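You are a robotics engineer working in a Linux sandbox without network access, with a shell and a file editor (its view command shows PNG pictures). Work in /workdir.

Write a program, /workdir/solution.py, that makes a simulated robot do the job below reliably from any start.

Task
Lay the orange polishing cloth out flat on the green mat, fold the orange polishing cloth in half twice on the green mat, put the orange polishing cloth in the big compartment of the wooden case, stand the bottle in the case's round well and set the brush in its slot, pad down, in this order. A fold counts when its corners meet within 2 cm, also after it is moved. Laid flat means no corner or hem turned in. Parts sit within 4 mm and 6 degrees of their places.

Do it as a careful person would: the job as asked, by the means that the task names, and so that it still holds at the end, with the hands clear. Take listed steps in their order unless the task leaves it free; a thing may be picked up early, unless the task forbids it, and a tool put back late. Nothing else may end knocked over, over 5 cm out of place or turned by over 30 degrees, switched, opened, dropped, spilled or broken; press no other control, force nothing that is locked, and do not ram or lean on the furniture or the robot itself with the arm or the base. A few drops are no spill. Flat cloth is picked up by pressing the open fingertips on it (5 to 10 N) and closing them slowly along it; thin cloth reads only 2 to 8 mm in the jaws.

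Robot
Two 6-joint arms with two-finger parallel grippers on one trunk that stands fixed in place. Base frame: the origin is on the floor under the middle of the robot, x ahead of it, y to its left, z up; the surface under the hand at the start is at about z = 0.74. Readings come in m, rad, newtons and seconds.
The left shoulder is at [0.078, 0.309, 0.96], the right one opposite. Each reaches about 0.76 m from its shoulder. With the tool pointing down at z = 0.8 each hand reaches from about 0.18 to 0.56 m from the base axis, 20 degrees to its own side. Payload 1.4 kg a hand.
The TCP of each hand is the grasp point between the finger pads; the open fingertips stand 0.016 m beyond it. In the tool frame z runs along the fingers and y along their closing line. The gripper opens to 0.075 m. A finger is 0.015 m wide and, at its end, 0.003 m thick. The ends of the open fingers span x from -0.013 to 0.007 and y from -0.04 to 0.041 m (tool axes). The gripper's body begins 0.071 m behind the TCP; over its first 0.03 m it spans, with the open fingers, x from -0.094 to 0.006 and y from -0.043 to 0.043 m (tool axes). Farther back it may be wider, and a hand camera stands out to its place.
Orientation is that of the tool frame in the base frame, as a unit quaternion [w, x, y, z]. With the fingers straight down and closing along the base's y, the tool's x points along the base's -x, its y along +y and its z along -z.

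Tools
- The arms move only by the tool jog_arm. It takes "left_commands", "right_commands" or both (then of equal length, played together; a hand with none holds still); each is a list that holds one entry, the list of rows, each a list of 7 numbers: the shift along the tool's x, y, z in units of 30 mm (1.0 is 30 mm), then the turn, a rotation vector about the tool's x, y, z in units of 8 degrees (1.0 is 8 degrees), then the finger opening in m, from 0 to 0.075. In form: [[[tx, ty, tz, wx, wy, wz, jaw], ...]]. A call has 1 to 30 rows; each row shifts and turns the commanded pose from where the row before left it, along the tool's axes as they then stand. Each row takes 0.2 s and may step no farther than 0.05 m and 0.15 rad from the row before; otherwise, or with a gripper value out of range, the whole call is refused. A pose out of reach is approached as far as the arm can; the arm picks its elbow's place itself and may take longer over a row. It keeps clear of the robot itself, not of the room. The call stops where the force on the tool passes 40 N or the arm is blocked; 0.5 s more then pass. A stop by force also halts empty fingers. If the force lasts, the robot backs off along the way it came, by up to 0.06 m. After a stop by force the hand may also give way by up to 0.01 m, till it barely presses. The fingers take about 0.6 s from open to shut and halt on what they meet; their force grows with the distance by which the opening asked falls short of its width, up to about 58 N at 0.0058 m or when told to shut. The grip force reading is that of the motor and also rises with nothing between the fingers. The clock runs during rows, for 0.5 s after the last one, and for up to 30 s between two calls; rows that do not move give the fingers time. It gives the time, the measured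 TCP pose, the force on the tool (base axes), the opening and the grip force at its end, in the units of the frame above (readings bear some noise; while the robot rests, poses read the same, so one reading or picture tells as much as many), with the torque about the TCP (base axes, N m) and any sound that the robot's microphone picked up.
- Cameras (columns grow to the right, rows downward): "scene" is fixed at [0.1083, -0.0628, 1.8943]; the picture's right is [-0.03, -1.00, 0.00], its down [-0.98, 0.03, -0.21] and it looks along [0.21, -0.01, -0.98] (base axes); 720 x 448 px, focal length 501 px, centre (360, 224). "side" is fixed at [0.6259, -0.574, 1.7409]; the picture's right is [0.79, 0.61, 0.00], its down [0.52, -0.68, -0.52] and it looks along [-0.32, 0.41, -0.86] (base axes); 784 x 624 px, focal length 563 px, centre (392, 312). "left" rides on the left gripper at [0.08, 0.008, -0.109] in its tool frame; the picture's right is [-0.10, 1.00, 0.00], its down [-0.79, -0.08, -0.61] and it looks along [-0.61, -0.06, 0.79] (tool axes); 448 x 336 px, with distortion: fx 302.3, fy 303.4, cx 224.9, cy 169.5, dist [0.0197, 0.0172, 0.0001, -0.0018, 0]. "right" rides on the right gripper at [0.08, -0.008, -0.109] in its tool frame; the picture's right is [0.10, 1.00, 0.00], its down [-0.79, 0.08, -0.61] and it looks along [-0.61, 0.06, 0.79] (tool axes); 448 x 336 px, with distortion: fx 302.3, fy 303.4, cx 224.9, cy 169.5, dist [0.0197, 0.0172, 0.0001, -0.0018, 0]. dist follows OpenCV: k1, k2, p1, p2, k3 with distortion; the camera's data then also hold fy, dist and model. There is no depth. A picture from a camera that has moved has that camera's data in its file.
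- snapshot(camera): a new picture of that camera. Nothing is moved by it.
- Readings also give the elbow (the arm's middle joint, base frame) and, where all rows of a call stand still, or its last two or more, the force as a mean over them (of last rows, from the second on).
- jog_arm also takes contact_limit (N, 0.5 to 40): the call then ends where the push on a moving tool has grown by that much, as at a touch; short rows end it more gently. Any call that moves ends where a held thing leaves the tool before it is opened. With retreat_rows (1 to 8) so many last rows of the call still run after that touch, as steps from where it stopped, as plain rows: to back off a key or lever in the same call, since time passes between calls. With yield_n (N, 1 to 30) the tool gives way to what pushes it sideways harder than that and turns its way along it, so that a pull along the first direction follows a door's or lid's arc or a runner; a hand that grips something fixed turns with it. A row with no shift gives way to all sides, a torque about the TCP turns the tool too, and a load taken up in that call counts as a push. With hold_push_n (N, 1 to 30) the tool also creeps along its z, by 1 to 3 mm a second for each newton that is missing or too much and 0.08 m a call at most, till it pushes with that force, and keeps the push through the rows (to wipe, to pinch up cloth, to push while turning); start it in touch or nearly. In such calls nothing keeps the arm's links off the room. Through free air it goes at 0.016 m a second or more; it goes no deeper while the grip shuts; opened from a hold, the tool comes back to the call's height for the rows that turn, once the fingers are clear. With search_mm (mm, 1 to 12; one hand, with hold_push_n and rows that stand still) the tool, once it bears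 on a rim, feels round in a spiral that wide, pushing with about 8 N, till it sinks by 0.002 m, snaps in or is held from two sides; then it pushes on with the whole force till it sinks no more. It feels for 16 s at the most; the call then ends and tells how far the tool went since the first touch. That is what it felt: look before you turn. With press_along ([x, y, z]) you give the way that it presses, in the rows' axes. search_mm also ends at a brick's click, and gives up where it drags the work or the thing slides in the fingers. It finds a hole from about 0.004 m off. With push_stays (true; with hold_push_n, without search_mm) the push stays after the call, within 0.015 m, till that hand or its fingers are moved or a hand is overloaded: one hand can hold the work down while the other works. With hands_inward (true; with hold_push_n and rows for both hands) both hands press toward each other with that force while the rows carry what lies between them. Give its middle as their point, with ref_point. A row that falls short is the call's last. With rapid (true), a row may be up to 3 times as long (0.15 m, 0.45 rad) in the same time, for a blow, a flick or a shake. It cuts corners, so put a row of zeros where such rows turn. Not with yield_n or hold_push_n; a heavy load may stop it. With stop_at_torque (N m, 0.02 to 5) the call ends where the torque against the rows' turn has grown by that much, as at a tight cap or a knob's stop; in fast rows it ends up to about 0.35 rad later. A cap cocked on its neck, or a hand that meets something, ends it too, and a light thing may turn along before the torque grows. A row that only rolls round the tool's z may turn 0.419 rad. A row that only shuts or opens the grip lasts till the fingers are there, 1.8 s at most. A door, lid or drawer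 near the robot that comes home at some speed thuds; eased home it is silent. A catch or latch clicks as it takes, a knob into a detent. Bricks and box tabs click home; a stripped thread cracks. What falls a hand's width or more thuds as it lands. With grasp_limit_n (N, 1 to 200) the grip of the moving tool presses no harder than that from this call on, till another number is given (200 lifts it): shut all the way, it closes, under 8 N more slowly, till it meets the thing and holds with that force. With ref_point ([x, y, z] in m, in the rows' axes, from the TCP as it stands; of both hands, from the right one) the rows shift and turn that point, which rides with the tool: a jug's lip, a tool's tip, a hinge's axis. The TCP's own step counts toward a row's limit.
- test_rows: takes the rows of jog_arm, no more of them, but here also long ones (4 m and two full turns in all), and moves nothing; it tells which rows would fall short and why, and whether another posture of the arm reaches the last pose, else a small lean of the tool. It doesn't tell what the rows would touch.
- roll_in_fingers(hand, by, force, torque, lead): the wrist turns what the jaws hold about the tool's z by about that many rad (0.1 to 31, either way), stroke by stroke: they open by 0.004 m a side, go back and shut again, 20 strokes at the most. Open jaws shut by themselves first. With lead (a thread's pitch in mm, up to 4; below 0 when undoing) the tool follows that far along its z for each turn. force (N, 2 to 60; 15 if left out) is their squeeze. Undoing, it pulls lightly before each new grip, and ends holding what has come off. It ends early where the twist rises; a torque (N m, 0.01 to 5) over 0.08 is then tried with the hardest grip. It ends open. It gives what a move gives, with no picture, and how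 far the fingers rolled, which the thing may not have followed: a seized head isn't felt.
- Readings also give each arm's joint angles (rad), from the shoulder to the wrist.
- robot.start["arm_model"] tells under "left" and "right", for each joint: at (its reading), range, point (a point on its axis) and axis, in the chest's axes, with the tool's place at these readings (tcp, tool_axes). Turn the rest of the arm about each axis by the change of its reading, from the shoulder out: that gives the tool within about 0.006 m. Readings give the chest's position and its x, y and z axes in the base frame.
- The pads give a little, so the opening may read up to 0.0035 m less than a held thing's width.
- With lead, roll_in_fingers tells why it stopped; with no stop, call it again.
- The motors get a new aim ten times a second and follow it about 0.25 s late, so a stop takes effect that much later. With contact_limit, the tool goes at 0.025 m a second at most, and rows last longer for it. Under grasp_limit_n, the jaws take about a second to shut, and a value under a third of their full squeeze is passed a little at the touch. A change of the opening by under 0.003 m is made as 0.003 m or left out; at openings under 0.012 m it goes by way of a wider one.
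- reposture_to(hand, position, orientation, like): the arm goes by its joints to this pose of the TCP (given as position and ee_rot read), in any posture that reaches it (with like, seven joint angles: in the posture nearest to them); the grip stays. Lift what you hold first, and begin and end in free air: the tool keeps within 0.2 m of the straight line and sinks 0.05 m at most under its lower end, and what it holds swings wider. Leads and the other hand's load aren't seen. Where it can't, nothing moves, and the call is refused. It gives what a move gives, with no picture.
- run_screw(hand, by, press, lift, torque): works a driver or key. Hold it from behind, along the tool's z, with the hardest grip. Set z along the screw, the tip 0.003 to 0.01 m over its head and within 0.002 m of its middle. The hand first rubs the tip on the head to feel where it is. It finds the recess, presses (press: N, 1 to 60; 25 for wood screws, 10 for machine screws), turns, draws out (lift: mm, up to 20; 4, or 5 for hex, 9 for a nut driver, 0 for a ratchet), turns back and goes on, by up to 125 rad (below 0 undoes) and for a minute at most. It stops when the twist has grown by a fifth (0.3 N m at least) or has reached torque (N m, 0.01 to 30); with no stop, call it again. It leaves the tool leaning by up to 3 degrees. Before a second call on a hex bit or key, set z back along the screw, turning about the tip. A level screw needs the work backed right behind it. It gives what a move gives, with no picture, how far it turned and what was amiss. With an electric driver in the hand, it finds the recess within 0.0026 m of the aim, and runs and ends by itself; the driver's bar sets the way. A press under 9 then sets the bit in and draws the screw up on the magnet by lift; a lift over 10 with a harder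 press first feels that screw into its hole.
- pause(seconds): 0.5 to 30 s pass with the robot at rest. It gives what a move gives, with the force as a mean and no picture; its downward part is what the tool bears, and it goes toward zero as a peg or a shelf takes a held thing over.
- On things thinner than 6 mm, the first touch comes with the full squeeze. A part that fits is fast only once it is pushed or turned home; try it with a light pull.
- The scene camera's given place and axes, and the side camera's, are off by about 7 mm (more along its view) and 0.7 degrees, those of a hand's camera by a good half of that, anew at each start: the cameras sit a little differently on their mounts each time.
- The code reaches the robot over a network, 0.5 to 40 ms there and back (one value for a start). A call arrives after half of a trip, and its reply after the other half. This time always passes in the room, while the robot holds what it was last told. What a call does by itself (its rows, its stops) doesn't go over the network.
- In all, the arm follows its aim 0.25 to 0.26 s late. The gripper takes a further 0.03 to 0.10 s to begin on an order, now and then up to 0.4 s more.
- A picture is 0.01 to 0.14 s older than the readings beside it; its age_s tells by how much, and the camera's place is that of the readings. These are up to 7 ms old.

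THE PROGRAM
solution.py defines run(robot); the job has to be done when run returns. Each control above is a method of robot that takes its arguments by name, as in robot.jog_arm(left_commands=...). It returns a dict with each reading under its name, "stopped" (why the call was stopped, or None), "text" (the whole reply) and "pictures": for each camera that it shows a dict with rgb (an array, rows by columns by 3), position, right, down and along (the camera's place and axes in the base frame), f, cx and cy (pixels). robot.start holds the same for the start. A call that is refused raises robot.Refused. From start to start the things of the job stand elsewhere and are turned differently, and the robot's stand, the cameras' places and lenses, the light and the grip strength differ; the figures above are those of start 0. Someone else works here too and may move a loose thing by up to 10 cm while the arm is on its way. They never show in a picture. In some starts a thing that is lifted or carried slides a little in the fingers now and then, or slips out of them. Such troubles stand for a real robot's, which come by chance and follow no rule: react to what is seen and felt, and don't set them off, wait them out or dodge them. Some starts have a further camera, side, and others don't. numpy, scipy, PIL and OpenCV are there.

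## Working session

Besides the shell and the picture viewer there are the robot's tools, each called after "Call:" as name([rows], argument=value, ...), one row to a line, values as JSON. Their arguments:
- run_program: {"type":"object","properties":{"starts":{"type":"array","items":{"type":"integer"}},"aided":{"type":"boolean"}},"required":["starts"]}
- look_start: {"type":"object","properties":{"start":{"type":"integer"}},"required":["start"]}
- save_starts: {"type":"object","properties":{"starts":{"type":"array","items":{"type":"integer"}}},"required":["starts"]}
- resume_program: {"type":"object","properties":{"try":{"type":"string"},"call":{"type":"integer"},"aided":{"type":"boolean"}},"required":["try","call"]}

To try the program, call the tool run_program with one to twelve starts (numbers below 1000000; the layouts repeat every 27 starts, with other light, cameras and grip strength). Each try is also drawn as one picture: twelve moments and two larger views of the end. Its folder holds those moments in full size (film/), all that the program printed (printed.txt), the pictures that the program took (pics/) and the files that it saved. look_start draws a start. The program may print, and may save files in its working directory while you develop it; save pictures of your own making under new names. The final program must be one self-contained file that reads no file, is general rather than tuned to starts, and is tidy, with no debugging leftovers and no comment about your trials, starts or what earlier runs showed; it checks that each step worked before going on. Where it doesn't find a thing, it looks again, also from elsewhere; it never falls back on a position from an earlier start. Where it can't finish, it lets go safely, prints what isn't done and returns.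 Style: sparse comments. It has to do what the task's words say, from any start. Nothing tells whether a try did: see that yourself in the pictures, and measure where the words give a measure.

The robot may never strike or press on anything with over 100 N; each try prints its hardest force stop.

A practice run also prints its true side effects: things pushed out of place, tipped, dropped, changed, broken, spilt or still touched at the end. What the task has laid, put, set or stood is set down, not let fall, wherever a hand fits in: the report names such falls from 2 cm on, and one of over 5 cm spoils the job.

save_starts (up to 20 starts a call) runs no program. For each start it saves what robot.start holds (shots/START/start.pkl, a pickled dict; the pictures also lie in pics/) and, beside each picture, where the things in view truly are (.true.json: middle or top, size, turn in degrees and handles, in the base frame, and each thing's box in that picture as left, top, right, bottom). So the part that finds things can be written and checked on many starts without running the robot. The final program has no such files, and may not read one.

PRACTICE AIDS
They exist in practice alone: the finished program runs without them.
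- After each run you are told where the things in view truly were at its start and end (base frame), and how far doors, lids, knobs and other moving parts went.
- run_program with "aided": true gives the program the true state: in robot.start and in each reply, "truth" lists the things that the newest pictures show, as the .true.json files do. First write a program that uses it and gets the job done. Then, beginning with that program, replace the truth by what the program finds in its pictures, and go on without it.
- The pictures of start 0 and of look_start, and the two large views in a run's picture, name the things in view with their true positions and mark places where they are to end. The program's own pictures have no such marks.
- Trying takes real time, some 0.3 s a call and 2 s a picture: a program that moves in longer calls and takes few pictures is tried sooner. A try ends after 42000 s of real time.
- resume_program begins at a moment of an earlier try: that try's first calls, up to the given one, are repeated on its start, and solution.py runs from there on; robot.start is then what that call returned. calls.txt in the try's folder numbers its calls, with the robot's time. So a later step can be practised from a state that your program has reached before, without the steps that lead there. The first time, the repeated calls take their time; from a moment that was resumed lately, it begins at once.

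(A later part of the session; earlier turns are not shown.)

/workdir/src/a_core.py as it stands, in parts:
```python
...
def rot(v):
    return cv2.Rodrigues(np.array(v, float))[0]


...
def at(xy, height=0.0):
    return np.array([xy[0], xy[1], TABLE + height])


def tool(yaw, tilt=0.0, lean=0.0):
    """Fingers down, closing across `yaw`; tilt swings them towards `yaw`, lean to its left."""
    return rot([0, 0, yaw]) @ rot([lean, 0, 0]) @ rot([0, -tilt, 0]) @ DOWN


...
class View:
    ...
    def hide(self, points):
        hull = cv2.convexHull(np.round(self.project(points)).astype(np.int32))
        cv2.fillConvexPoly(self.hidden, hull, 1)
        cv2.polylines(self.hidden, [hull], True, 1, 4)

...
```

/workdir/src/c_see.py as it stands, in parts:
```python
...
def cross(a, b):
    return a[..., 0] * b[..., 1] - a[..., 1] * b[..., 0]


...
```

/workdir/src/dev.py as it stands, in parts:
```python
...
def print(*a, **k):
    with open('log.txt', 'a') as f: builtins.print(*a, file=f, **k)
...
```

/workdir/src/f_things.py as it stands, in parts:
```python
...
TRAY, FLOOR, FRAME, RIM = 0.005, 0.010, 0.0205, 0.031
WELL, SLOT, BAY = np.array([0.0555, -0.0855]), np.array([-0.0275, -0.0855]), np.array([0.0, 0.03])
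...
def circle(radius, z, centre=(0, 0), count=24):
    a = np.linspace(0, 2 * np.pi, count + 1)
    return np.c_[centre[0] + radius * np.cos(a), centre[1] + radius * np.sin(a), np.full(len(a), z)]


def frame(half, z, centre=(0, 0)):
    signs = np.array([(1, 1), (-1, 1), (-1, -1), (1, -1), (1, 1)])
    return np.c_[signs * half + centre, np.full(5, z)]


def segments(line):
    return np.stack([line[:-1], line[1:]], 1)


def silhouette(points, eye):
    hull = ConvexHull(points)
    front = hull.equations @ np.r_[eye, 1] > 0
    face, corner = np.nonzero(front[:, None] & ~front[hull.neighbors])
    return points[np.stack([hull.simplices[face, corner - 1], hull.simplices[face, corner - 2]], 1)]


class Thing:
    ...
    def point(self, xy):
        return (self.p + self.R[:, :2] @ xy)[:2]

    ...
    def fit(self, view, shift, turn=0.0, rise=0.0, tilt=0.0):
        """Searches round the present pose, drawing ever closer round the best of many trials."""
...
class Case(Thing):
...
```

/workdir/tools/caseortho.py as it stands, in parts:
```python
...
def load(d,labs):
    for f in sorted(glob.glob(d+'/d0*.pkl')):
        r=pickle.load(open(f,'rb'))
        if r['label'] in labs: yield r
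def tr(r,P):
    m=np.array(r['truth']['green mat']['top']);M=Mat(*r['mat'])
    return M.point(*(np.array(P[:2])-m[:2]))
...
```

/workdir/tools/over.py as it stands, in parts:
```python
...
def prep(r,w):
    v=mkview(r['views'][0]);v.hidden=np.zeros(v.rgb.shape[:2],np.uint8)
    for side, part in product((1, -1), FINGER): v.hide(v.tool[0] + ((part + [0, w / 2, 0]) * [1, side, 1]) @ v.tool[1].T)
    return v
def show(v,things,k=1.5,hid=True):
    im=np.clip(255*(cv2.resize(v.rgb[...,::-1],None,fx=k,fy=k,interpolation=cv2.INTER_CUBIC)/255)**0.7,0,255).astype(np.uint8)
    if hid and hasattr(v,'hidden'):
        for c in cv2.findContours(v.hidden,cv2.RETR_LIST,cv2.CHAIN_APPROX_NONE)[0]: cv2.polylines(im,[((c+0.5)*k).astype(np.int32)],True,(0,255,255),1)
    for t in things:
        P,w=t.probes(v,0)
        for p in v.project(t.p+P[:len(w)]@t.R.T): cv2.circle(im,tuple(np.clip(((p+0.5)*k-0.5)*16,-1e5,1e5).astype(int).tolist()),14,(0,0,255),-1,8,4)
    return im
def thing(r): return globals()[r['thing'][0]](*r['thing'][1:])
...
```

```bash
cd /workdir && ls runs | grep 031; for s in 5 26; do echo "== $s"; cut -c1-150 runs/031_start$s/log.txt | head -60; done
```

```text
031_start0
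031_start1
031_start10
031_start2
031_start21
031_start26
031_start3
031_start4
031_start5
031_start6
== 5
[37 45s] cal
  [41] coarse    bottle err [-0.1  1.   0. ] s0.70 tilt 0.0/0 yaw 0.0/70.0 in case [60, 278, 49]
  [43] close     bottle err [-3.1  1.2 -0. ] s0.65 tilt 0.0/0 yaw 0.8/70.0 in case [60, 278, 49]
      band [-0.793 -1.083 -1.567] 0.65 0.56
   tilt 0.5499999999999999 True
  [45] near      bottle err [-4.   0.1 -0. ] s0.66 tilt 0.0/0 yaw 37.8/70.0 in case [60, 278, 49]
      band [-0.815 -1.104 -1.516] 0.66 0.58
  [47] near      bottle err [-3.8 -0.9 -0. ] s0.65 tilt 0.0/0 yaw 37.8/70.0 in case [60, 278, 49]
      band [-0.826 -1.099 -1.547] 0.65 0.58
     settle 1 [-0.4 -0.1 -0.4]
   width 0.0319 24.7
  [51] gripped   bottle err [-3.7 -0.8 -0. ] s0.62 tilt 0.0/1 yaw 37.8/71.0 in case [60, 278, 49]
      band [-0.816 -1.101 -1.625] 0.62 0.30
[52 68s] over
  [53] expected  bottle err [-3.2  0.2  4.3] s0.00 tilt 1.1/1 yaw -3.4/30.0 in case [54, -85, 86]
      band [-0.928 -1.135 -1.88 ] 0.67 0.30
  [53] carried   bottle err [-0.8 -0.2 -1. ] s0.67 tilt 0.9/1 yaw -3.4/30.0 in case [54, -85, 86]
   SLID
  [53] case      case   err [2.4 0.1 0. ] s0.55 tilt 0.0/0 yaw -0.0/0.0 in case [0, 0, 18]
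      band [-0.928 -1.135 -1.88 ] 0.67 0.30
     settle 2 [-0.2 -0.1 -0.3]
      path [-6.6  1.3  5.5] [-0.9 -0.4 -1.6]
      path [-4.8  0.2 -1.9] [-1.5 -0.5  4. ]
      band [-0.593 -0.894 -1.414] 0.61 0.46
  [63] end       bottle err [-1.1 -0.3  0. ] s0.61 tilt 0.0/0 yaw -3.7/30.0 in case [55, -86, 59]
  [63] case      case   err [ 6.7 -0.4  0. ] s0.57 tilt 0.0/0 yaw -0.2/0.0 in case [0, 0, 18]
      off [-8.  -0.3  0. ]
  [67] coarse    bottle err [1.1 2.  0. ] s0.72 tilt 0.0/0 yaw 0.0/30.0 in case [55, -86, 59]
  [69] close     bottle err [-1.4  0.8 -0. ] s0.56 tilt 0.0/0 yaw 4.5/30.0 in case [55, -86, 59]
      band [-0.651 -0.942 -1.308] 0.56 0.36
      band [-0.656 -0.939 -1.512] 0.60 0.49
  [71] end       bottle err [-1.7 -0.7  0. ] s0.60 tilt 0.0/0 yaw -3.8/30.0 in case [55, -86, 59]
  [71] case      case   err [-9.6 -0.8  0. ] s0.61 tilt 0.0/0 yaw 0.1/0.0 in case [0, 0, 18]
      off [ 7.2 -0.5  0. ]
   tilt 0.3 True
  [73] near      bottle err [-1.   1.7 -0. ] s0.55 tilt 0.0/0 yaw -3.8/30.0 in case [55, -86, 59]
      band [-0.961 -1.145 -1.932] 0.55 0.25
  [75] near      bottle err [-1.8  1.5 -0. ] s0.56 tilt 0.0/0 yaw -3.8/30.0 in case [55, -86, 59]
      band [-0.963 -1.163 -1.945] 0.56 0.19
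     settle 0 [ 0.  -0.4 -1.6]
   width 0.0321 25.7
  [78] gripped   bottle err [-1.3  1.2 -0. ] s0.45 tilt 0.0/0 yaw -3.8/30.0 in case [55, -86, 59]
      band [-0.967 -1.143 -1.909] 0.45 0.18
  [85] coarse    bottle err [1.  1.7 0. ] s0.72 tilt 0.0/0 yaw 0.0/30.0 in case [55, -86, 59]
  [87] close     bottle err [-1.9  0.1 -0. ] s0.57 tilt 0.0/0 yaw -1.5/30.0 in case [55, -86, 59]
      band [-0.643 -0.924 -1.442] 0.57 0.41
      band [-0.661 -0.944 -1.492] 0.60 0.49
  [89] end       bottle err [-1.5 -0.   0. ] s0.60 tilt 0.0/0 yaw -3.8/30.0 in case [55, -86, 59]
  [89] case      case   err [-9.4  0.2  0. ] s0.61 tilt 0.0/0 yaw 0.1/0.0 in case [0, 0, 18]
      off [ 7.4 -0.8  0. ]
   tilt 0.3 True
  [91] near      bottle err [-1.5  1.5 -0. ] s0.55 tilt 0.0/0 yaw -3.9/30.0 in case [55, -86, 59]
      band [-0.966 -1.158 -1.957] 0.55 0.25
  [93] near      bottle err [-2.   1.7 -0. ] s0.54 tilt 0.0/0 yaw -3.9/30.0 in case [55, -86, 59]
      band [-0.936 -1.148 -1.789] 0.54 0.17
     settle 0 [ 0.8 -0.3 -0.3]
   width 0.0319 24.7
  [96] gripped   bottle err [-3.4  0.4 -0. ] s0.51 tilt 0.0/0 yaw -3.9/30.0 in case [55, -85, 59]
      band [-0.939 -1.138 -1.84 ] 0.51 0.16
[97 124s] over
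== 26
[37 43s] cal
  [41] coarse    bottle err [0.1 1.3 0. ] s0.63 tilt 0.0/0 yaw 0.0/15.0 in case [60, 164, 54]
  [43] close     bottle err [-2.2  0.1  0. ] s0.57 tilt 0.0/0 yaw -11.9/15.0 in case [60, 164, 54]
      band [-0.843 -1.113 -1.764] 0.57 0.28
   tilt 0.5999999999999999 True
  [45] near      bottle err [-3.7  0.6  0. ] s0.63 tilt 0.0/0 yaw 3.6/15.0 in case [60, 164, 54]
      band [-0.84  -1.126 -1.729] 0.63 0.37
  [47] near      bottle err [-4.1  0.7  0. ] s0.59 tilt 0.0/0 yaw 3.6/15.0 in case [60, 164, 54]
      band [-0.837 -1.131 -1.832] 0.59 0.39
     settle 1 [ 0.3 -0.4 -0.3]
   width 0.032 23.6
  [51] gripped   bottle err [-2.7 -0.8  0. ] s0.49 tilt 0.0/0 yaw 3.6/15.0 in case [60, 165, 54]
      band [-0.861 -1.134 -1.899] 0.49 0.24
[52 65s] over
  [53] expected  bottle err [-3.1 -0.3 -0.1] s0.00 tilt 1.6/2 yaw -24.2/-13.0 in case [55, -84, 87]
      band [-0.904 -1.143 -1.85 ] 0.69 0.30
  [53] carried   bottle err [-1.6 -0.9 -1.3] s0.69 tilt 1.2/2 yaw -24.2/-13.0 in case [55, -84, 87]
  [53] case      case   err [-0.1  0.5  0. ] s0.00 tilt 0.0/0 yaw -1.1/0.0 in case [0, 0, 18]
      band [-0.904 -1.143 -1.85 ] 0.69 0.30
  [55] expected  bottle err [-3.3 -0.1 -0.6] s0.00 tilt 1.4/1 yaw -24.3/-13.0 in case [53, -84, 88]
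      band [-0.906 -1.161 -1.898] 0.69 0.30
  [55] carried   bottle err [-1.8 -0.6 -1.8] s0.69 tilt 0.9/1 yaw -24.3/-13.0 in case [53, -84, 88]
  [55] case      case   err [-0.5 -0.1  0. ] s0.00 tilt 0.0/0 yaw -0.8/0.0 in case [0, 0, 18]
      band [-0.906 -1.161 -1.898] 0.69 0.30
  [57] expected  bottle err [-3.3 -0.1 -0.6] s0.00 tilt 1.4/1 yaw -24.3/-13.0 in case [53, -84, 88]
      band [-0.881 -1.143 -1.784] 0.69 0.30
  [57] carried   bottle err [-1.6 -0.7 -1.9] s0.69 tilt 1.0/1 yaw -24.3/-13.0 in case [53, -84, 88]
  [57] case      case   err [-0.5 -0.1  0. ] s0.00 tilt 0.0/0 yaw -0.8/0.0 in case [0, 0, 18]
      band [-0.881 -1.143 -1.784] 0.69 0.30
  [59] expected  bottle err [-3.3 -0.1 -0.6] s0.00 tilt 1.4/1 yaw -24.3/-13.0 in case [53, -84, 88]
      band [-0.893 -1.154 -1.984] 0.69 0.30
  [59] carried   bottle err [-1.6 -0.7 -1.9] s0.69 tilt 1.1/1 yaw -24.3/-13.0 in case [53, -84, 88]
  [59] case      case   err [-0.5 -0.3  0. ] s0.00 tilt 0.0/0 yaw -0.6/0.0 in case [0, 0, 18]
      band [-0.893 -1.154 -1.984] 0.69 0.30
      band [-0.305 -0.48  -1.711] 0.26 0.04
  [66] end       bottle err [  -9.4 -247.3    5. ] s0.26 tilt 0.0/0 yaw -24.3/15.0 in case [59, 164, 54]
  [66] case      case   err [-1.   0.6  0. ] s0.63 tilt 0.0/0 yaw 0.1/0.0 in case [0, 0, 18]
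      off [-5.1  1.5  0. ]
  [70] coarse    bottle err [-0.5  1.6  0. ] s0.63 tilt 0.0/0 yaw 0.0/15.0 in case [59, 164, 54]
  [72] close     bottle err [-2.7  0.4 -0. ] s0.57 tilt 0.0/0 yaw -10.0/15.0 in case [59, 164, 54]
      band [-0.817 -1.09  -1.764] 0.57 0.29
   tilt 0.5999999999999999 True
  [74] near      bottle err [-3.6  0.5 -0. ] s0.63 tilt 0.0/0 yaw 3.7/15.0 in case [59, 164, 54]
      band [-0.878 -1.135 -1.784] 0.63 0.39
  [76] near      bottle err [-4.7  0.4 -0. ] s0.58 tilt 0.0/0 yaw 3.7/15.0 in case [59, 164, 54]
      band [-0.861 -1.131 -1.783] 0.58 0.34
     settle 1 [ 0.3 -0.2 -0.7]
   width 0.032 23.8
  [80] gripped   bottle err [-4.8 -0.8 -0. ] s0.43 tilt 0.0/0 yaw 3.7/15.0 in case [59, 165, 54]
      band [-0.846 -1.122 -1.92 ] 0.43 0.14
  [87] coarse    bottle err [-0.5  1.2  0. ] s0.63 tilt 0.0/0 yaw 0.0/15.0 in case [59, 165, 54]
  [89] close     bottle err [-3.2  0.7  0. ] s0.57 tilt 0.0/0 yaw -9.4/15.0 in case [59, 165, 54]
      band [-0.814 -1.1   -1.724] 0.57 0.32
   tilt 0.5999999999999999 True
  [91] near      bottle err [-4.4  0.7  0. ] s0.63 tilt 0.0/0 yaw 3.8/15.0 in case [59, 165, 54]
      band [-0.889 -1.14  -1.842] 0.63 0.38
  [93] near      bottle err [-4.1  0.1  0. ] s0.59 tilt 0.0/0 yaw 3.8/15.0 in case [59, 165, 54]
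      band [-0.893 -1.139 -1.839] 0.59 0.35
     settle 1 [ 0.7 -0.3  0.9]
   width 0.032 24.2
```

```bash
cd /workdir && for s in 0 1 2 3 4 6 10 21; do echo "== $s"; grep -E "case      case|off|SLID|SLIPPED|EXC|stowed|over|path" runs/031_start$s/log.txt | cut -c1-90 | sed 's/tilt 0.0\/0//; s/  */ /g' | head -34 | tr '\n' '|' | cut -c1-1500; echo; done; cat tools/over.py
```

```text
== 0
[52 65s] over| [53] case case err [0. 0.1 0. ] s0.55 yaw -0.5/0.0 in case [0, 0, 18]| path [-2.3 2.5 7.1] [ 0.1 0.6 -0.3]| path [-2.2 1.4 0.6] [-0.5 0. 5.4]| [64] case case err [ 1.4 -1.4 0. ] s0.60 yaw -0.7/0.0 in case [0, 0, | off [-1.5 1.1 0. ]|[64 79s] stowed|[79 100s] over| SLID| [80] case case err [1.3 0.2 0. ] s0.63 yaw -0.5/0.0 in case [0, 0, 18]| path [ 0.8 1.5 10.8] [-1.4 -0.6 6. ]| SLID| [85] case case err [1.9 0.3 0. ] s0.65 yaw -0.4/0.0 in case [0, 0, 18]| path [-0. 1.2 11.3] [-2. 0. 5.]| SLID| [89] case case err [-0. 0.5 0. ] s0.64 yaw -0.4/0.0 in case [0, 0, | path [-0. 1.6 12.6] [-1.8 -0.4 4.7]| SLID| [94] case case err [0.6 0.7 0. ] s0.65 yaw -0.2/0.0 in case [0, 0, 18]| path [ 0.8 2. 15.6] [-0.8 0.4 6.7]| [106] case case err [1.1 0.6 0. ] s0.55 yaw -0.2/0.0 in case [0, 0, 18| off [ 3.4 -10.6 0. ]|[120 159s] over| [121] case case err [1. 0.2 0. ] s0.63 yaw -0.7/0.0 in case [0, 0, 18| path [ 0.3 -0.6 1.2] [ 0.2 -0.2 2. ]| path [0.7 0. 0.9] [-2.5 0.8 3. ]| [129] case case err [ 0.7 -0.6 0. ] s0.62 yaw -0.8/-1.0 in case [0, 0| off [-0. -1.7 0. ]|[129 170s] stowed|

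== 1
[52 66s] over| [53] case case err [ 0.3 -0. 0. ] s0.57 yaw 0.1/0.0 in case [0, 0, 1| path [-5.2 3.5 3.7] [-0.8 0.9 -0.4]| path [-3.7 1.3 -1.4] [-1.7 0.7 3.4]| [63] case case err [0.2 0.3 0. ] s0.58 yaw -0.5/0.0 in case [0, 0, 18]| off [-0.4 0.5 0. ]|[63 79s] stowed|[78 102s] over| SLID| [79] case case err [3. 0.2 0. ] s0.63 yaw -1.0/0.0 in case [0, 0, 18]| path [ 2.1 3.3 12.9] [-2. 1.4 5.8]| SLID| [84] case case err [1.2 0.8 0. ] s0.65 yaw -0.8/0.0 in case [0, 0, 18]| path [-0.7 2. 14. ] [-3.1 2.4 5.8]| SLID| [92] case case err [1.6 1.3 0. ] s0.54 yaw -0.7/0.0 in case [0, 0, 18]| path [ 2.9 1. 12.4] [-1.8 0.7 4.4]| [99] case case err [5.4 1.3 0. ] s0.52 yaw -0.1/0.0 in case [0, 0, 18]| path [ 1.8 3.6 16.7] [ 2.7 -1. 7.1]| [109] case case err [0.2 0.5 0. ] s0.54 yaw -0.3/0.0 in case [0, 0, 18| off [ 2.4 -10.5 0. ]|[123 165s] over| [124] case case err [3. 1.1 0. ] s0.63 yaw 0.3/0.0 in case [0, 0, 18]| path [-0.9 0.6 6.8] [-1.8 0.9 4.1]| SLID| [130] case case err [2.3 1.1 0. ] s0.64 yaw -1.1/0.0 in case [0, 0, 18| path [ 1.5 1.9 11.8] [-1.7 1. 4.4]| SLID| [136] case case err [0.6 0.8 0. ] s0.65 yaw -0.7/0.0 in case [0, 0, 18| path [ 2.9 2.8 16.7] [-1.6 1.4 6.7]| SLID| [140] case case err [1.1 0.7 0. ] s0.53 yaw -0.8/0.0 in case [0, 0, 18| path [ 2.3 3. 17.4] [-0.6 0.3 8.5]| [152] case case err [1.2 1. 0. ] s0.57 yaw -0.2/0.0 in case [0, 0, 18|

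== 2
[51 67s] over| [52] case case err [ 1.8 -1.3 0. ] s0.54 yaw 0.0/0.0 in case [0, 0, 1| path [-5.2 0.7 4.9] [-0.8 0.2 -1. ]| path [-3.6 -1.2 -1.4] [-2.5 0.5 5.1]| [62] case case err [ 0.7 -0.6 0. ] s0.61 yaw -1.0/0.0 in case [0, 0, | off [-0.2 -0.4 0. ]|[62 80s] stowed|[77 103s] over| [78] case case err [1.5 0.4 0. ] s0.64 yaw -0.6/0.0 in case [0, 0, 18]| path [ 0.6 1. 10.7] [-2. 0.8 5.9]| [84] case case err [0.8 0.3 0. ] s0.62 yaw -0.5/0.0 in case [0, 0, 18]| path [-1.4 2.2 10.4] [-2.2 -0.1 5.3]| [88] case case err [ 1.4 -0.1 0. ] s0.63 yaw -0.6/0.0 in case [0, 0, | path [-3.3 0.6 0.4] [-1.6 0.5 0.2]| path [-2. 0.8 0.1] [-2.4 0.2 4.4]| [96] case case err [ 1.5 -1.3 0. ] s0.55 yaw -0.8/0.0 in case [0, 0, | off [ 0.6 -0.5 0. ]|[96 129s] stowed|

== 3
[51 65s] over| [52] case case err [-0.6 0.8 0. ] s0.59 yaw -1.0/0.0 in case [0, 0, | path [-5.2 3.6 4.7] [-0.3 0.2 -1. ]| path [-3.5 2.9 -1.1] [-5.2 2.1 4.9]| [63] case case err [-0.7 -0.4 0. ] s0.61 yaw -0.9/-1.0 in case [0, 0,| off [-0.2 1. 0. ]|[63 80s] stowed|[78 102s] over| [79] case case err [-1.8 0.2 0. ] s0.63 yaw -1.2/-1.0 in case [0, 0,| path [2.3 0.6 0.6] [ 0.1 -0.3 2.4]| path [2. 0.9 0.2] [-0.1 -0.9 3.6]| [88] case case err [-0.7 -0.5 0. ] s0.62 yaw -0.8/-1.0 in case [0, 0,| off [ 0.4 -0.7 0. ]|[88 115s] stowed|

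== 4
[52 68s] over| [53] case case err [0.7 0.9 0. ] s0.59 yaw -0.2/0.0 in case [0, 0, 18]| path [-4.7 2.5 5.4] [-0.1 -0.4 -0.7]| path [-2.5 2. -0.2] [-1.4 1.9 4.5]| [64] case case err [-1.1 1.5 0. ] s0.60 yaw -0.3/0.0 in case [0, 0, | off [-0.1 0.3 0. ]|[64 82s] stowed|[79 104s] over| SLID| [80] case case err [0.8 1.5 0. ] s0.64 yaw -0.4/0.0 in case [0, 0, 18]| path [ 0.8 2.9 15.4] [-1.6 1. 8.6]| SLID| [88] case case err [1.8 1.6 0. ] s0.63 yaw -0.3/0.0 in case [0, 0, 18]| path [ 0.9 2. 16.3] [-1.5 1.2 8.8]| SLID| [96] case case err [1.3 2.4 0. ] s0.65 yaw 0.2/0.0 in case [0, 0, 18]| path [ 3.9 1.4 26.3] [-2.2 1. 9.9]| SLID| [100] case case err [2.4 1.8 0. ] s0.65 yaw -0.4/0.0 in case [0, 0, 18| path [ 1.1 3.6 29.7] [-0.4 1. 14.6]| [109] case case err [-1.2 2.3 0. ] s0.56 yaw 0.3/0.0 in case [0, 0, | off [ 3.3 -10.1 0. ]|[126 171s] over| SLID| [127] case case err [0.6 1.3 0. ] s0.64 yaw 0.1/0.0 in case [0, 0, 18]| path [ 3. 2.7 19.4] [-2. 0. 12.9]| SLID| [134] case case err [0.2 1.9 0. ] s0.63 yaw 0.0/0.0 in case [0, 0, 18]| path [ 0.3 1.1 16.6] [-3. 1.7 9.4]| SLID| [142] case case err [1. 3.1 0. ] s0.66 yaw 0.3/0.0 in case [0, 0, 18]| path [ 3.3 0.8 21.4] [-0.1 1.1 8.9]| SLID| [146] case case err [0.8 2.9 0. ] s0.59 yaw 0.1/0.0 in case [0, 0, 18]|

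== 6
[52 67s] over| [53] case case err [0.4 0.6 0. ] s0.60 yaw -0.3/0.0 in case [0, 0, 18]| path [-2.8 1.5 8.6] [-0.6 0.6 -1.3]| path [-3.1 1.2 -0.4] [-0.2 -0.7 2.8]| [63] case case err [0.5 0.2 0. ] s0.64 yaw -0.5/0.0 in case [0, 0, 18]| off [-1.4 0.9 0. ]|[63 80s] stowed|[78 102s] over| SLID| [79] case case err [1.5 0.3 0. ] s0.67 yaw -0.5/0.0 in case [0, 0, 18]| path [ 1.4 2.4 12. ] [-2.5 1.8 7.4]| [85] case case err [1.7 1. 0. ] s0.67 yaw -0.1/0.0 in case [0, 0, 18]| path [ 2. 1.8 15.8] [-2. 0.3 10.6]| SLID| [93] case case err [1. 0.9 0. ] s0.67 yaw -0.1/0.0 in case [0, 0, 18]| path [-0.3 1.2 11.1] [-1.6 0.8 5.7]| SLID| [98] case case err [0.7 0.3 0. ] s0.67 yaw -0.3/0.0 in case [0, 0, 18]| path [ 2.8 1.8 12.5] [-2.3 0. 4.6]| [109] case case err [-1. 1.4 0. ] s0.58 yaw 0.2/0.0 in case [0, 0, | off [ 3.9 -11. 0. ]|[139 185s] over| SLID| [140] case case err [1.6 0. 0. ] s0.64 yaw -0.5/0.0 in case [0, 0, 18| path [ 0.6 2.1 11.1] [-1.5 -0.2 5.8]| SLID| [146] case case err [ 2.5 -0.2 0. ] s0.65 yaw -0.5/0.0 in case [0, 0,| path [ 0.2 2.4 11. ] [-1.3 1.2 4.5]| SLID| [152] case case err [1.2 0.8 0. ] s0.67 yaw -0.1/0.0 in case [0, 0, 18| path [-0.6 1.9 10.6] [-4.5 0.5 5.4]| SLID| [158] case case err [1.4 0.5 0. ] s0.67 yaw -0.5/0.0 in case [0, 0, 18| path [ 0.4 -0.2 3.1] [ 0.8 -0.4 0.3]|

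== 10
[54 71s] over| [55] case case err [0.2 0.5 0. ] s0.57 yaw -0.4/0.0 in case [0, 0, 18]| path [-3.7 2.5 5.4] [-1.2 -0.4 -0.9]| path [-2.5 1.6 -1. ] [-1.1 1.7 3.4]| [66] case case err [ 0. -0.3 0. ] s0.60 yaw -0.8/0.0 in case [0, 0, | off [-0.3 1.1 0. ]|[66 86s] stowed|[81 108s] over| [82] case case err [1.3 0.7 0. ] s0.66 yaw -0.6/0.0 in case [0, 0, 18]| path [-0.6 0.3 -0.1] [-0.1 0.1 0.6]| path [-0.9 0.5 -0.6] [-0.9 0.4 2.9]| [91] case case err [-0.9 0.9 0. ] s0.64 yaw -0.7/-1.0 in case [0, 0,| off [-0.4 -0.9 0. ]|[91 120s] stowed|

== 21
[52 62s] over| [53] case case err [ 0.4 46.9 0. ] s0.28 yaw 179.6/0.0 in case [0, 0,| [55] case case err [ 0.7 61.8 0. ] s0.35 yaw 179.7/0.0 in case [0, 0,| path [ 8.6 1.9 23.9] [-1.9 -0.2 5.1]| [60] case case err [ 0.7 62.2 0. ] s0.49 yaw -179.8/0.0 in case [0, 0| path [ 8.5 1.2 24.2] [-1.4 -1. 5.8]| SLID| [64] case case err [-0.7 62.5 0. ] s0.48 yaw -179.6/0.0 in case [0, 0| path [ 9.2 1.9 24. ] [-1.7 -0.9 3.5]| [73] case case err [ 0.3 60.2 0. ] s0.40 yaw -179.9/0.0 in case [0, 0| off [2.7 9.3 0. ]|[87 113s] over| [88] case case err [-0.4 2. 0. ] s0.60 yaw -0.7/0.0 in case [0, 0, | path [-1.6 1.5 7.9] [-3.5 0.4 -0.4]| path [-1.5 1.1 -2.1] [-0.5 -0.1 1.7]| [98] case case err [-0.2 -0.9 0. ] s0.63 yaw -0.8/-1.0 in case [0, 0,| off [-1.7 0.9 0. ]|[98 126s] stowed|[113 147s] over| [114] case case err [0.1 0.9 0. ] s0.66 yaw -0.4/-1.0 in case [0, 0, 1| path [ 1.1 3.6 11.5] [-6. 1.6 4.8]| SLID| [119] case case err [1. 2. 0.] s0.66 yaw -0.1/-1.0 in case [0, 0, 18]| path [ 2.2 2.5 14. ] [-2.5 1.6 4.4]| SLID| [124] case case err [1.3 1. 0. ] s0.64 yaw -0.4/-1.0 in case [0, 0, 1| path [ 0.8 1.5 13. ] [-2. 0. 4.8]| SLID| [129] case case err [2. 2.4 0. ] s0.66 yaw -0.4/-1.0 in case [0, 0, 1| path [ 2. 3.2 15.1] [-1.6 0.9 4.3]| [140] case case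 err [0.2 0.3 0. ] s0.52 yaw -0.8/-1.0 in case [0, 0, 1| off [ 1.7 -11.1 0. ]|[157 210s] over| [158] case case err [0.3 0.3 0. ] s0.65 yaw -0.9/-1.0 in case [0, 0, 1|

import os;os.environ['PARTS']='a_core b_hands c_see f_things'
from caseortho import *
def prep(r,w):
    v=mkview(r['views'][0]);v.hidden=np.zeros(v.rgb.shape[:2],np.uint8)
    for side, part in product((1, -1), FINGER): v.hide(v.tool[0] + ((part + [0, w / 2, 0]) * [1, side, 1]) @ v.tool[1].T)
    return v
def show(v,things,k=1.5,hid=True):
    im=np.clip(255*(cv2.resize(v.rgb[...,::-1],None,fx=k,fy=k,interpolation=cv2.INTER_CUBIC)/255)**0.7,0,255).astype(np.uint8)
    if hid and hasattr(v,'hidden'):
        for c in cv2.findContours(v.hidden,cv2.RETR_LIST,cv2.CHAIN_APPROX_NONE)[0]: cv2.polylines(im,[((c+0.5)*k).astype(np.int32)],True,(0,255,255),1)
    for t in things:
        P,w=t.probes(v,0)
        for p in v.project(t.p+P[:len(w)]@t.R.T): cv2.circle(im,tuple(np.clip(((p+0.5)*k-0.5)*16,-1e5,1e5).astype(int).tolist()),14,(0,0,255),-1,8,4)
    return im
def thing(r): return globals()[r['thing'][0]](*r['thing'][1:])
if __name__=='__main__':
  ims=[]
  for r in load('../runs/029_start21',['case','carried']):
    t=thing(r);ims.append(show(prep(r,0.075 if r['label']=='case' else 0.032),[t]))
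  cv2.imwrite('../view/t.png',np.vstack([np.hstack(ims[:2]),np.hstack(ims[2:4])]))
```

```bash
cd /workdir && sed -n '/stowed/,$p' runs/031_start0/log.txt | grep -v -E "back|band" | cut -c1-120 | head -42; echo; sed -n '/stowed/,$p' runs/031_start3/log.txt | grep -v -E "back|band" | cut -c1-120 | head -18; cat tools/caseortho.py | head -30
```

```text
[64 79s] stowed
  [68] coarse    brush  err [-0.1  0.2  0. ] s0.73 tilt 0.0/0 yaw 9.2/9.0 in case [-35, 164, 20]
  [70] close     brush  err [0.7 0.7 0. ] s0.68 tilt 0.0/0 yaw 9.0/9.0 in case [-35, 164, 20]
   tilt 0.3 True
  [72] near      brush  err [2.1 1.8 0. ] s0.68 tilt 0.0/0 yaw 9.1/9.0 in case [-35, 164, 20]
  [74] near      brush  err [2.7 1.3 0. ] s0.68 tilt 0.0/0 yaw 8.9/9.0 in case [-35, 164, 20]
     settle 1 [ 0.5  0.1 -0.3]
   width 0.0296 20.2
  [78] gripped   brush  err [2.8 1.3 0. ] s0.65 tilt 0.0/0 yaw 8.8/9.0 in case [-35, 164, 20]
[79 100s] over
  [80] expected  brush  err [ 2.3 -0.1 -1.5] s0.00 tilt 0.3/0 yaw -0.4/0.0 in case [-31, -83, 64]
  [80] carried   brush  err [-3.5  0.6  1.4] s0.72 tilt 3.0/0 yaw 0.8/0.0 in case [-31, -83, 64]
   SLID
  [80] case      case   err [1.3 0.2 0. ] s0.63 tilt 0.0/0 yaw -0.5/0.0 in case [0, 0, 18]
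     settle 1 [-0.2  0.1  0.7]
      path [ 0.8  1.5 10.8] [-1.4 -0.6  6. ]
  [85] expected  brush  err [-4.2  0.9  1.8] s0.00 tilt 0.7/3 yaw -0.3/-1.0 in case [-23, -85, 54]
  [85] carried   brush  err [-0.1  0.8  1.8] s0.76 tilt 2.6/3 yaw -0.1/-1.0 in case [-23, -85, 54]
   SLID
  [85] case      case   err [1.9 0.3 0. ] s0.65 tilt 0.0/0 yaw -0.4/0.0 in case [0, 0, 18]
     settle 0 [ 0.3  0.3 -0.7]
      path [-0.   1.2 11.3] [-2.  0.  5.]
  [89] expected  brush  err [-0.8  1.3  2.5] s0.00 tilt 0.5/2 yaw -0.4/-2.0 in case [-27, -86, 56]
  [89] carried   brush  err [-3.9  1.7  2.6] s0.73 tilt 5.5/2 yaw -0.4/-2.0 in case [-27, -86, 56]
   SLID
  [89] case      case   err [-0.   0.5  0. ] s0.64 tilt 0.0/0 yaw -0.4/0.0 in case [0, 0, 18]
     settle 1 [-0.1 -0.8 -0.9]
      path [-0.   1.6 12.6] [-1.8 -0.4  4.7]
  [94] expected  brush  err [-3.7  1.9  2.7] s0.00 tilt 0.6/4 yaw -0.1/-1.0 in case [-26, -86, 54]
  [94] carried   brush  err [-2.9  2.3  3.1] s0.72 tilt 6.5/4 yaw 0.8/-1.0 in case [-26, -86, 54]
   SLID
  [94] case      case   err [0.6 0.7 0. ] s0.65 tilt 0.0/0 yaw -0.2/0.0 in case [0, 0, 18]
     settle 3 [-0.4  0.  -1.8]
      path [ 0.8  2.  15.6] [-0.8  0.4  6.7]
  [106] end       brush  err [   0.7 -257.4    5. ] s0.74 tilt 0.0/0 yaw -0.2/9.0 in case [-24, 162, 20]
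  [106] case      case   err [1.1 0.6 0. ] s0.55 tilt 0.0/0 yaw -0.2/0.0 in case [0, 0, 18]
      off [  3.4 -10.6   0. ]
  [110] coarse    brush  err [0.  0.9 0. ] s0.73 tilt 0.0/0 yaw 9.8/9.0 in case [-24, 162, 20]
  [112] close     brush  err [0.6 1.3 0. ] s0.68 tilt 0.0/0 yaw 9.3/9.0 in case [-24, 162, 20]
   tilt 0.3 True
  [114] near      brush  err [2.2 2.1 0. ] s0.68 tilt 0.0/0 yaw 9.3/9.0 in case [-24, 162, 20]
  [116] near      brush  err [2.3 2.5 0. ] s0.67 tilt 0.0/0 yaw 9.2/9.0 in case [-24, 162, 20]

[63 80s] stowed
  [67] coarse    brush  err [1.5 1.5 0. ] s0.72 tilt 0.0/0 yaw 9.5/9.0 in case [-33, 163, 20]
  [69] close     brush  err [-2.1  0.5  0. ] s0.69 tilt 0.0/0 yaw 9.0/9.0 in case [-33, 163, 20]
   tilt 0.3 True
  [71] near      brush  err [-0.   1.8  0. ] s0.67 tilt 0.0/0 yaw 9.0/9.0 in case [-33, 163, 20]
  [73] near      brush  err [-0.3  1.6  0. ] s0.67 tilt 0.0/0 yaw 8.9/9.0 in case [-33, 163, 20]
     settle 1 [-0.  -0.2 -0.1]
   width 0.0295 22.1
  [77] gripped   brush  err [-0.4  1.5  0. ] s0.67 tilt 0.0/0 yaw 9.3/9.0 in case [-33, 163, 20]
[78 102s] over
  [79] expected  brush  err [ 0.2  1.1 -0.8] s0.00 tilt 0.3/0 yaw -0.4/-1.0 in case [-29, -85, 61]
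  [79] carried   brush  err [-0.6  0.9  0.7] s0.77 tilt 0.7/0 yaw -0.6/-1.0 in case [-29, -85, 61]
  [79] case      case   err [-1.8  0.2  0. ] s0.63 tilt 0.0/0 yaw -1.2/-1.0 in case [0, 0, 18]
     settle 1 [-0.1  0.1 -0. ]
      path [2.3 0.6 0.6] [ 0.1 -0.3  2.4]
      path [2.  0.9 0.2] [-0.1 -0.9  3.6]
  [88] end       brush  err [ 0.1 -1.3  0. ] s0.80 tilt 0.0/0 yaw -1.5/-1.0 in case [-29, -85, 25]
  [88] case      case   err [-0.7 -0.5  0. ] s0.62 tilt 0.0/0 yaw -0.8/-1.0 in case [0, 0, 18]
from drawshape import *
ims=[]
def load(d,labs):
    for f in sorted(glob.glob(d+'/d0*.pkl')):
        r=pickle.load(open(f,'rb'))
        if r['label'] in labs: yield r
def tr(r,P):
    m=np.array(r['truth']['green mat']['top']);M=Mat(*r['mat'])
    return M.point(*(np.array(P[:2])-m[:2]))
if __name__=='__main__':
  h=float(sys.argv[2])
  for r in load(sys.argv[1],['slot','well','case']):
    v=mkview(r['views'][0]);c=tr(r,r['truth']['wooden case']['centre'])
    xs=np.arange(0.1,-0.1,-0.00025);ys=np.arange(-0.04,-0.13,-0.00025)
    M=Mat(c,r['mat'][1])
    L=np.stack(np.meshgrid(xs,ys,indexing='ij'),-1)
    P=np.dstack([L@M.R[:2,:2].T+c,np.full(L.shape[:2],TABLE+h)])
    im=v.sample(v.rgb,P)[...,::-1]
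    im=np.clip(255*(im/130)**0.8,0,255).astype(np.uint8).copy()
    for k in range(0,800,40): cv2.line(im,(0,k),(8,k),(0,255,255),1);cv2.putText(im,'%d'%(100-k/4),(10,k+4),0,0.35,(0,255,255),1)
    for k in range(0,360,40): cv2.line(im,(k,790),(k,799),(0,255,255),1);cv2.putText(im,'%d'%(-40-k/4),(k-10,786),0,0.35,(0,255,255),1)
    print(r['label'],r['n'],mm(v.pos-at(c)) if 0 else np.round((v.pos-at(c))*1000))
    ims.append(im)
  ims=[ims[i] for i in (1,3,4,5)]
  cv2.imwrite('/workdir/view/t.png',np.hstack(ims))
```

```bash
cd /workdir/tools && cat > t1.py <<'E'
from over import *
ims=[]
for d,lab,k in (('../runs/031_start5','end',1),('../runs/031_start26','carried',0),('../runs/031_start0','carried',1),('../runs/031_start21','carried',0)):
    r=list(load(d,[lab]))[k]
    v=prep(r,0.032 if lab=='carried' else 0.075)
    c=Case(at(tr(r,r['truth']['wooden case']['centre'])),rot([0,0,r['mat'][1]]))
    t=thing(r); v.hide(t.p+t.bulk@t.R.T)
    ims.append(show(v,[c,t]))
cv2.imwrite('../view/t.png',np.vstack([np.hstack(ims[:2]),np.hstack(ims[2:4])]))
E
python3 t1.py; cd ..; grep -E "^\[|case  " runs/031_start4/log.txt | cut -c1-100 | tail -22; cat runs/031_start4/printed.txt | tail; ls runs/031_start4 | grep -v pkl
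```

```text
[52 68s] over
  [53] case      case   err [0.7 0.9 0. ] s0.59 tilt 0.0/0 yaw -0.2/0.0 in case [0, 0, 18]
  [64] case      case   err [-1.1  1.5  0. ] s0.60 tilt 0.0/0 yaw -0.3/0.0 in case [0, 0, 18]
[64 82s] stowed
[79 104s] over
  [80] case      case   err [0.8 1.5 0. ] s0.64 tilt 0.0/0 yaw -0.4/0.0 in case [0, 0, 18]
  [88] case      case   err [1.8 1.6 0. ] s0.63 tilt 0.0/0 yaw -0.3/0.0 in case [0, 0, 18]
  [96] case      case   err [1.3 2.4 0. ] s0.65 tilt 0.0/0 yaw 0.2/0.0 in case [0, 0, 18]
  [100] case      case   err [2.4 1.8 0. ] s0.65 tilt 0.0/0 yaw -0.4/0.0 in case [0, 0, 18]
  [109] case      case   err [-1.2  2.3  0. ] s0.56 tilt 0.0/0 yaw 0.3/0.0 in case [0, 0, 18]
[126 171s] over
  [127] case      case   err [0.6 1.3 0. ] s0.64 tilt 0.0/0 yaw 0.1/0.0 in case [0, 0, 18]
  [134] case      case   err [0.2 1.9 0. ] s0.63 tilt 0.0/0 yaw 0.0/0.0 in case [0, 0, 18]
  [142] case      case   err [1.  3.1 0. ] s0.66 tilt 0.0/0 yaw 0.3/0.0 in case [0, 0, 18]
  [146] case      case   err [0.8 2.9 0. ] s0.59 tilt 0.0/0 yaw 0.1/0.0 in case [0, 0, 18]
  [159] case      case   err [ -3.3 -83.1   0. ] s0.12 tilt 0.0/0 yaw 0.8/-3.0 in case [0, 0, 18]
[177 239s] over
  [178] case      case   err [0.9 2.1 0. ] s0.66 tilt 0.0/0 yaw -3.2/-3.0 in case [0, 0, 18]
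  [183] case      case   err [1.1 2.2 0. ] s0.66 tilt 0.0/0 yaw -3.3/-3.0 in case [0, 0, 18]
  [187] case      case   err [1.3 2.5 0. ] s0.65 tilt 0.0/0 yaw -3.2/-3.0 in case [0, 0, 18]
  [191] case      case   err [1.4 2.4 0. ] s0.67 tilt 0.0/0 yaw -3.3/-3.0 in case [0, 0, 18]
  [201] case      case   err [-2.4  1.8  0. ] s0.54 tilt 0.0/0 yaw -2.6/-3.0 in case [0, 0, 18]
calls.txt
film
film.png
log.txt
pics
printed.txt
solution.py
```

View /workdir/view/t.png

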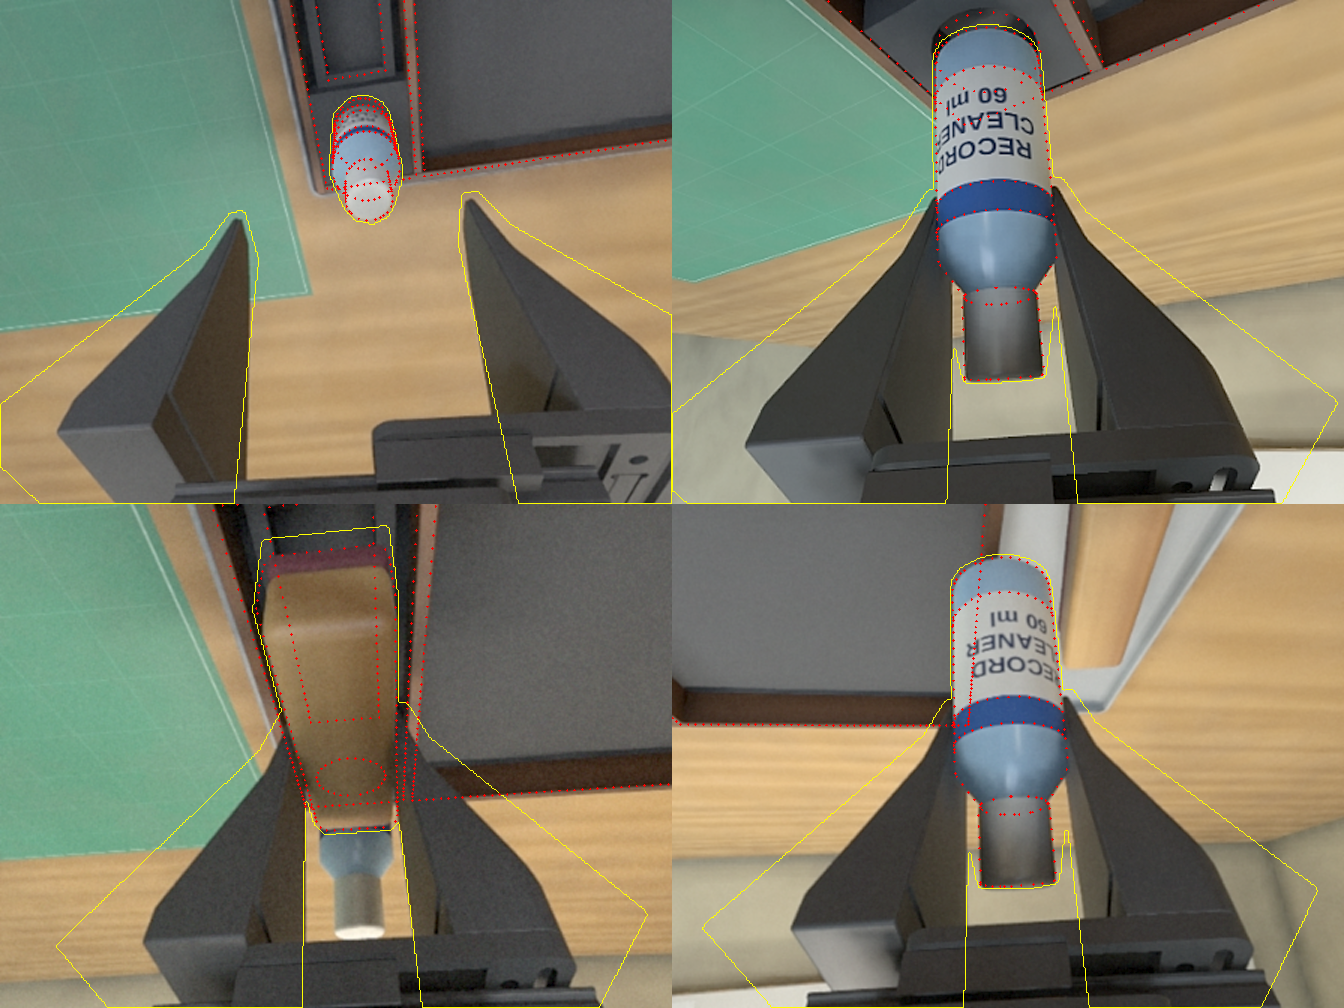

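```bash
cd /workdir/tools && cat > t2.py <<'E'
from over import *
import time
class Case2(Case):
    def edges(self, eye):
        def facing(lines, sign):
            d = lines[:, 1] - lines[:, 0]
            return sign * cross(d, eye - lines[:, 0]) > 0
        bay, floor = (segments(frame((0.083, 0.083), z, BAY)) for z in (RIM, FLOOR))
        top, foot = (segments(frame((0.091, 0.121), z)) for z in (RIM, TRAY))
        lines = (frame((0.083, 0.0275), RIM, (0, WELL[1])), frame((0.049, 0.016), FRAME, SLOT), circle(0.0177, RIM, WELL))
        return np.vstack([bay, floor[facing(floor, 1)], top[facing(top, 1)], foot[facing(foot, -1)], *map(segments, lines)])
rng=np.random.default_rng(1)
res={}
for d in sorted(glob.glob('../runs/031_*')):
    seen={}
    for r in load(d,['end','carried','close']):
        key=(r['label'],r['thing'][0]); seen[key]=seen.get(key,0)+1
        if seen[key]>1 or 'wooden case' not in r['truth']: continue
        v=prep(r,0.032 if r['label']=='carried' else 0.075)
        t=thing(r); v.hide(t.p+t.bulk@t.R.T)
        T=r['truth']['wooden case']; c0=at(tr(r,T['centre'])); y0=r['mat'][1]+np.radians(T['yaw']+90)
        for K in (Case,Case2):
            es=[]
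            for dx,dy in ((0.005,0.002),(-0.005,-0.002)):
                c=K(c0+[dx,dy,0],rot([0,0,y0])).fit(v,0.004,0.01)
                e=c.point([0,-0.0855])-K(c0,rot([0,0,y0])).point([0,-0.0855])
                es.append('%3.0f %3.0f s%.2f'%(*(e*1000),c.score))
            res.setdefault(key,{}).setdefault(d[-7:],[]).append(' '.join(es))
for key in sorted(res):
    print(key)
    for d,x in res[key].items(): print('  ',d,' || '.join(x))
E
time python3 t2.py
```

```text
('carried', 'Bottle')
   _start0  -1  -0 s0.55  -1  -0 s0.55 ||  -1  -0 s0.40  -1  -0 s0.40
   _start1   0   0 s0.58   0  -0 s0.57 ||  -2   2 s0.40  -2   1 s0.40
   start10  -0   1 s0.57  -0   1 s0.57 ||  -0   0 s0.45  -1   1 s0.44
   _start2   2  -1 s0.55   0  -1 s0.58 ||  -1  -0 s0.44  -1  -0 s0.44
   start21  -0  -0 s0.00  -1  -0 s0.00 ||  -2   1 s0.52  -2   0 s0.52
   start26  -2   1 s0.00  -2   1 s0.00 ||  -2  -0 s0.00  -2  -0 s0.00
   _start3  -2   1 s0.59  -2   1 s0.59 ||  -2  -0 s0.00  -2  -0 s0.00
   _start4   0   1 s0.59   1   1 s0.59 ||   0   0 s0.41   0   0 s0.41
   _start5  -1   1 s0.56   2   1 s0.56 ||  -2   1 s0.47  -2   1 s0.47
   _start6  -0   1 s0.60  -0   1 s0.60 ||  -1   1 s0.44  -0   1 s0.46
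('carried', 'Brush')
   _start0   1  -0 s0.62   1  -0 s0.62 ||  -0   0 s0.58  -0   1 s0.58
   _start1   3   0 s0.63   1   0 s0.63 ||  -2   0 s0.53   0   1 s0.53
   start10   1   1 s0.66   0   1 s0.67 ||   0   1 s0.57   0   1 s0.57
   _start2   1   0 s0.64   0   0 s0.65 ||   0   1 s0.53   0   1 s0.52
   start21   1   1 s0.66   1   1 s0.66 ||   0   1 s0.57   0   1 s0.57
   _start3   2   0 s0.64   2   0 s0.64 ||  -2   0 s0.56  -2   0 s0.56
   _start4   0   2 s0.63   0   2 s0.63 ||   0   2 s0.54   0   2 s0.54
   _start6   1   0 s0.67   1   0 s0.67 ||   1   1 s0.55   1   1 s0.55
('close', 'Bottle')
   _start0  -0   1 s0.00 -12   1 s0.00 ||  -1  -1 s0.00  -1  -1 s0.00
   _start1   0   2 s0.00 -11   0 s0.00 ||  -6   1 s0.00  -6   1 s0.00
   start10   5   1 s0.50 -11   2 s0.70 ||  -1   2 s0.45  -1   1 s0.45
   _start2  -2   1 s0.00 -17   0 s0.00 ||  -1  -1 s0.00  -4  -0 s0.00
   start21  -2   1 s0.00  -2   2 s0.00 ||  -4   0 s0.00  -4   0 s0.00
   start26  -1   0 s0.60 -13   0 s0.00 ||  -4  -1 s0.42  -3  -1 s0.42
   _start3   4  -0 s0.00 -15   1 s0.00 ||  -4  -1 s0.00  -4  -1 s0.00
   _start4  -6   6 s0.00  -6   6 s0.00 ||   0   2 s0.00  -0   2 s0.00
   _start5   7   0 s0.00   4   1 s0.00 || -11   3 s0.00 -14   4 s0.00
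   _start6  -3   3 s0.00  -3   3 s0.00 ||   0  -0 s0.00  -1   1 s0.00
('close', 'Brush')
   _start0   1   1 s0.60   1   1 s0.60 ||  -2  -0 s0.46  -2  -0 s0.46
   _start1  -3   1 s0.66  -3   1 s0.66 ||  -5   1 s0.46  -4   1 s0.46
   start10  -1   0 s0.63  -1   0 s0.64 ||  -3   0 s0.46  -3   0 s0.46
   _start2   1  -1 s0.61 -16  -0 s0.68 ||   1   0 s0.43   1   0 s0.43
   start21   0   1 s0.65   1   1 s0.65 ||   0   2 s0.44   0   1 s0.44
   _start3  -1   0 s0.65  -1   0 s0.65 ||  -3   0 s0.50  -3   0 s0.50
   _start4  -2   5 s0.59  -2   5 s0.59 ||  -4   5 s0.47  -4   5 s0.47
   _start6  -2   1 s0.66  -2   1 s0.66 ||  -4   0 s0.48  -3   1 s0.48
('end', 'Bottle')
   _start0   1  -2 s0.60   1  -1 s0.60 ||   0  -1 s0.49   0  -1 s0.49
   _start1  -1   0 s0.58  -1   0 s0.58 ||  -1   1 s0.46  -1   1 s0.46
   start10  -1  -0 s0.60 -10  -0 s0.59 ||  -1  -0 s0.55  -1  -0 s0.55
   _start2  -1  -1 s0.62  -1  -1 s0.61 ||  -1  -1 s0.53  -1  -1 s0.52
   start21   0   0 s0.65   0   0 s0.65 ||   0  -1 s0.45   0  -1 s0.45
   start26  -1   1 s0.63  -1   1 s0.63 ||  -1   1 s0.47  -1   1 s0.47
   _start3  -1  -0 s0.61  -1  -0 s0.61 ||  -1  -0 s0.49  -1  -0 s0.49
   _start4  -2   1 s0.60  -2   2 s0.60 ||  -2   2 s0.50  -2   2 s0.50
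   _start5   7  -0 s0.57  -9  -0 s0.61 ||  -2  -0 s0.60  -2  -0 s0.60
   _start6  -0   0 s0.64  -0   0 s0.64 ||  -0   0 s0.58  -0   0 s0.58
('end', 'Brush')
   _start0   1   1 s0.51   1   1 s0.51 ||  -0   1 s0.49  -0   1 s0.49
   _start1  -1   0 s0.47  -0   1 s0.47 ||  -1   0 s0.45  -1   0 s0.45
   start10   1   1 s0.56   0   1 s0.57 ||  -2   1 s0.53  -1   1 s0.53
   _start2   0  -1 s0.48   0  -1 s0.48 ||  -1  -1 s0.44  -1  -1 s0.45
   start21   0   0 s0.46  -0   0 s0.46 ||   0   0 s0.44   0   0 s0.44
   _start3  -0  -1 s0.55  -0  -1 s0.55 ||  -0  -1 s0.51  -0  -1 s0.51
   _start4  -0   3 s0.52  -0   3 s0.52 ||  -2   2 s0.46  -3   2 s0.46
   _start6  -1   1 s0.52  -1   1 s0.52 ||  -2   1 s0.46  -2   1 s0.46
real	1m9.991s
user	1m0.280s
sys	0m14.922s
```

```bash
cd /workdir/tools && cat > t3.py <<'E'
from over import *
class Brush2(Brush):
    pad = np.vstack([frame((0.048, 0.015), z) for z in (0,0.006)])
    def edges(self, eye):
        seam = segments(frame((0.0475, 0.0143), 0.006))
        return np.vstack([silhouette(self.bulk, eye), seam[cross(seam[:, 1] - seam[:, 0], eye - seam[:, 0]) < 0]])
ims=[]
for d in ('../runs/031_start0','../runs/031_start4','../runs/031_start6'):
    rs=[r for r in load(d,['gripped','carried']) if r['thing'][0]=='Brush']
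    for r in rs[:2]:
        v=prep(r,0.0296); t=thing(r)
        if r['label']=='gripped':
            hold=(t.R.T@(v.tool[0]-t.p), t.R.T@v.tool[1])
        R=v.tool[1]@hold[1].T
        t=Brush2(v.tool[0]-R@hold[0],R)
        ims.append(show(v,[t],k=2.5,hid=False)[:620,300:800])
cv2.imwrite('../view/t.png',np.vstack([np.hstack(ims[0::2]),np.hstack(ims[1::2])]))
E
python3 t3.py
```

```text
(no output)
```

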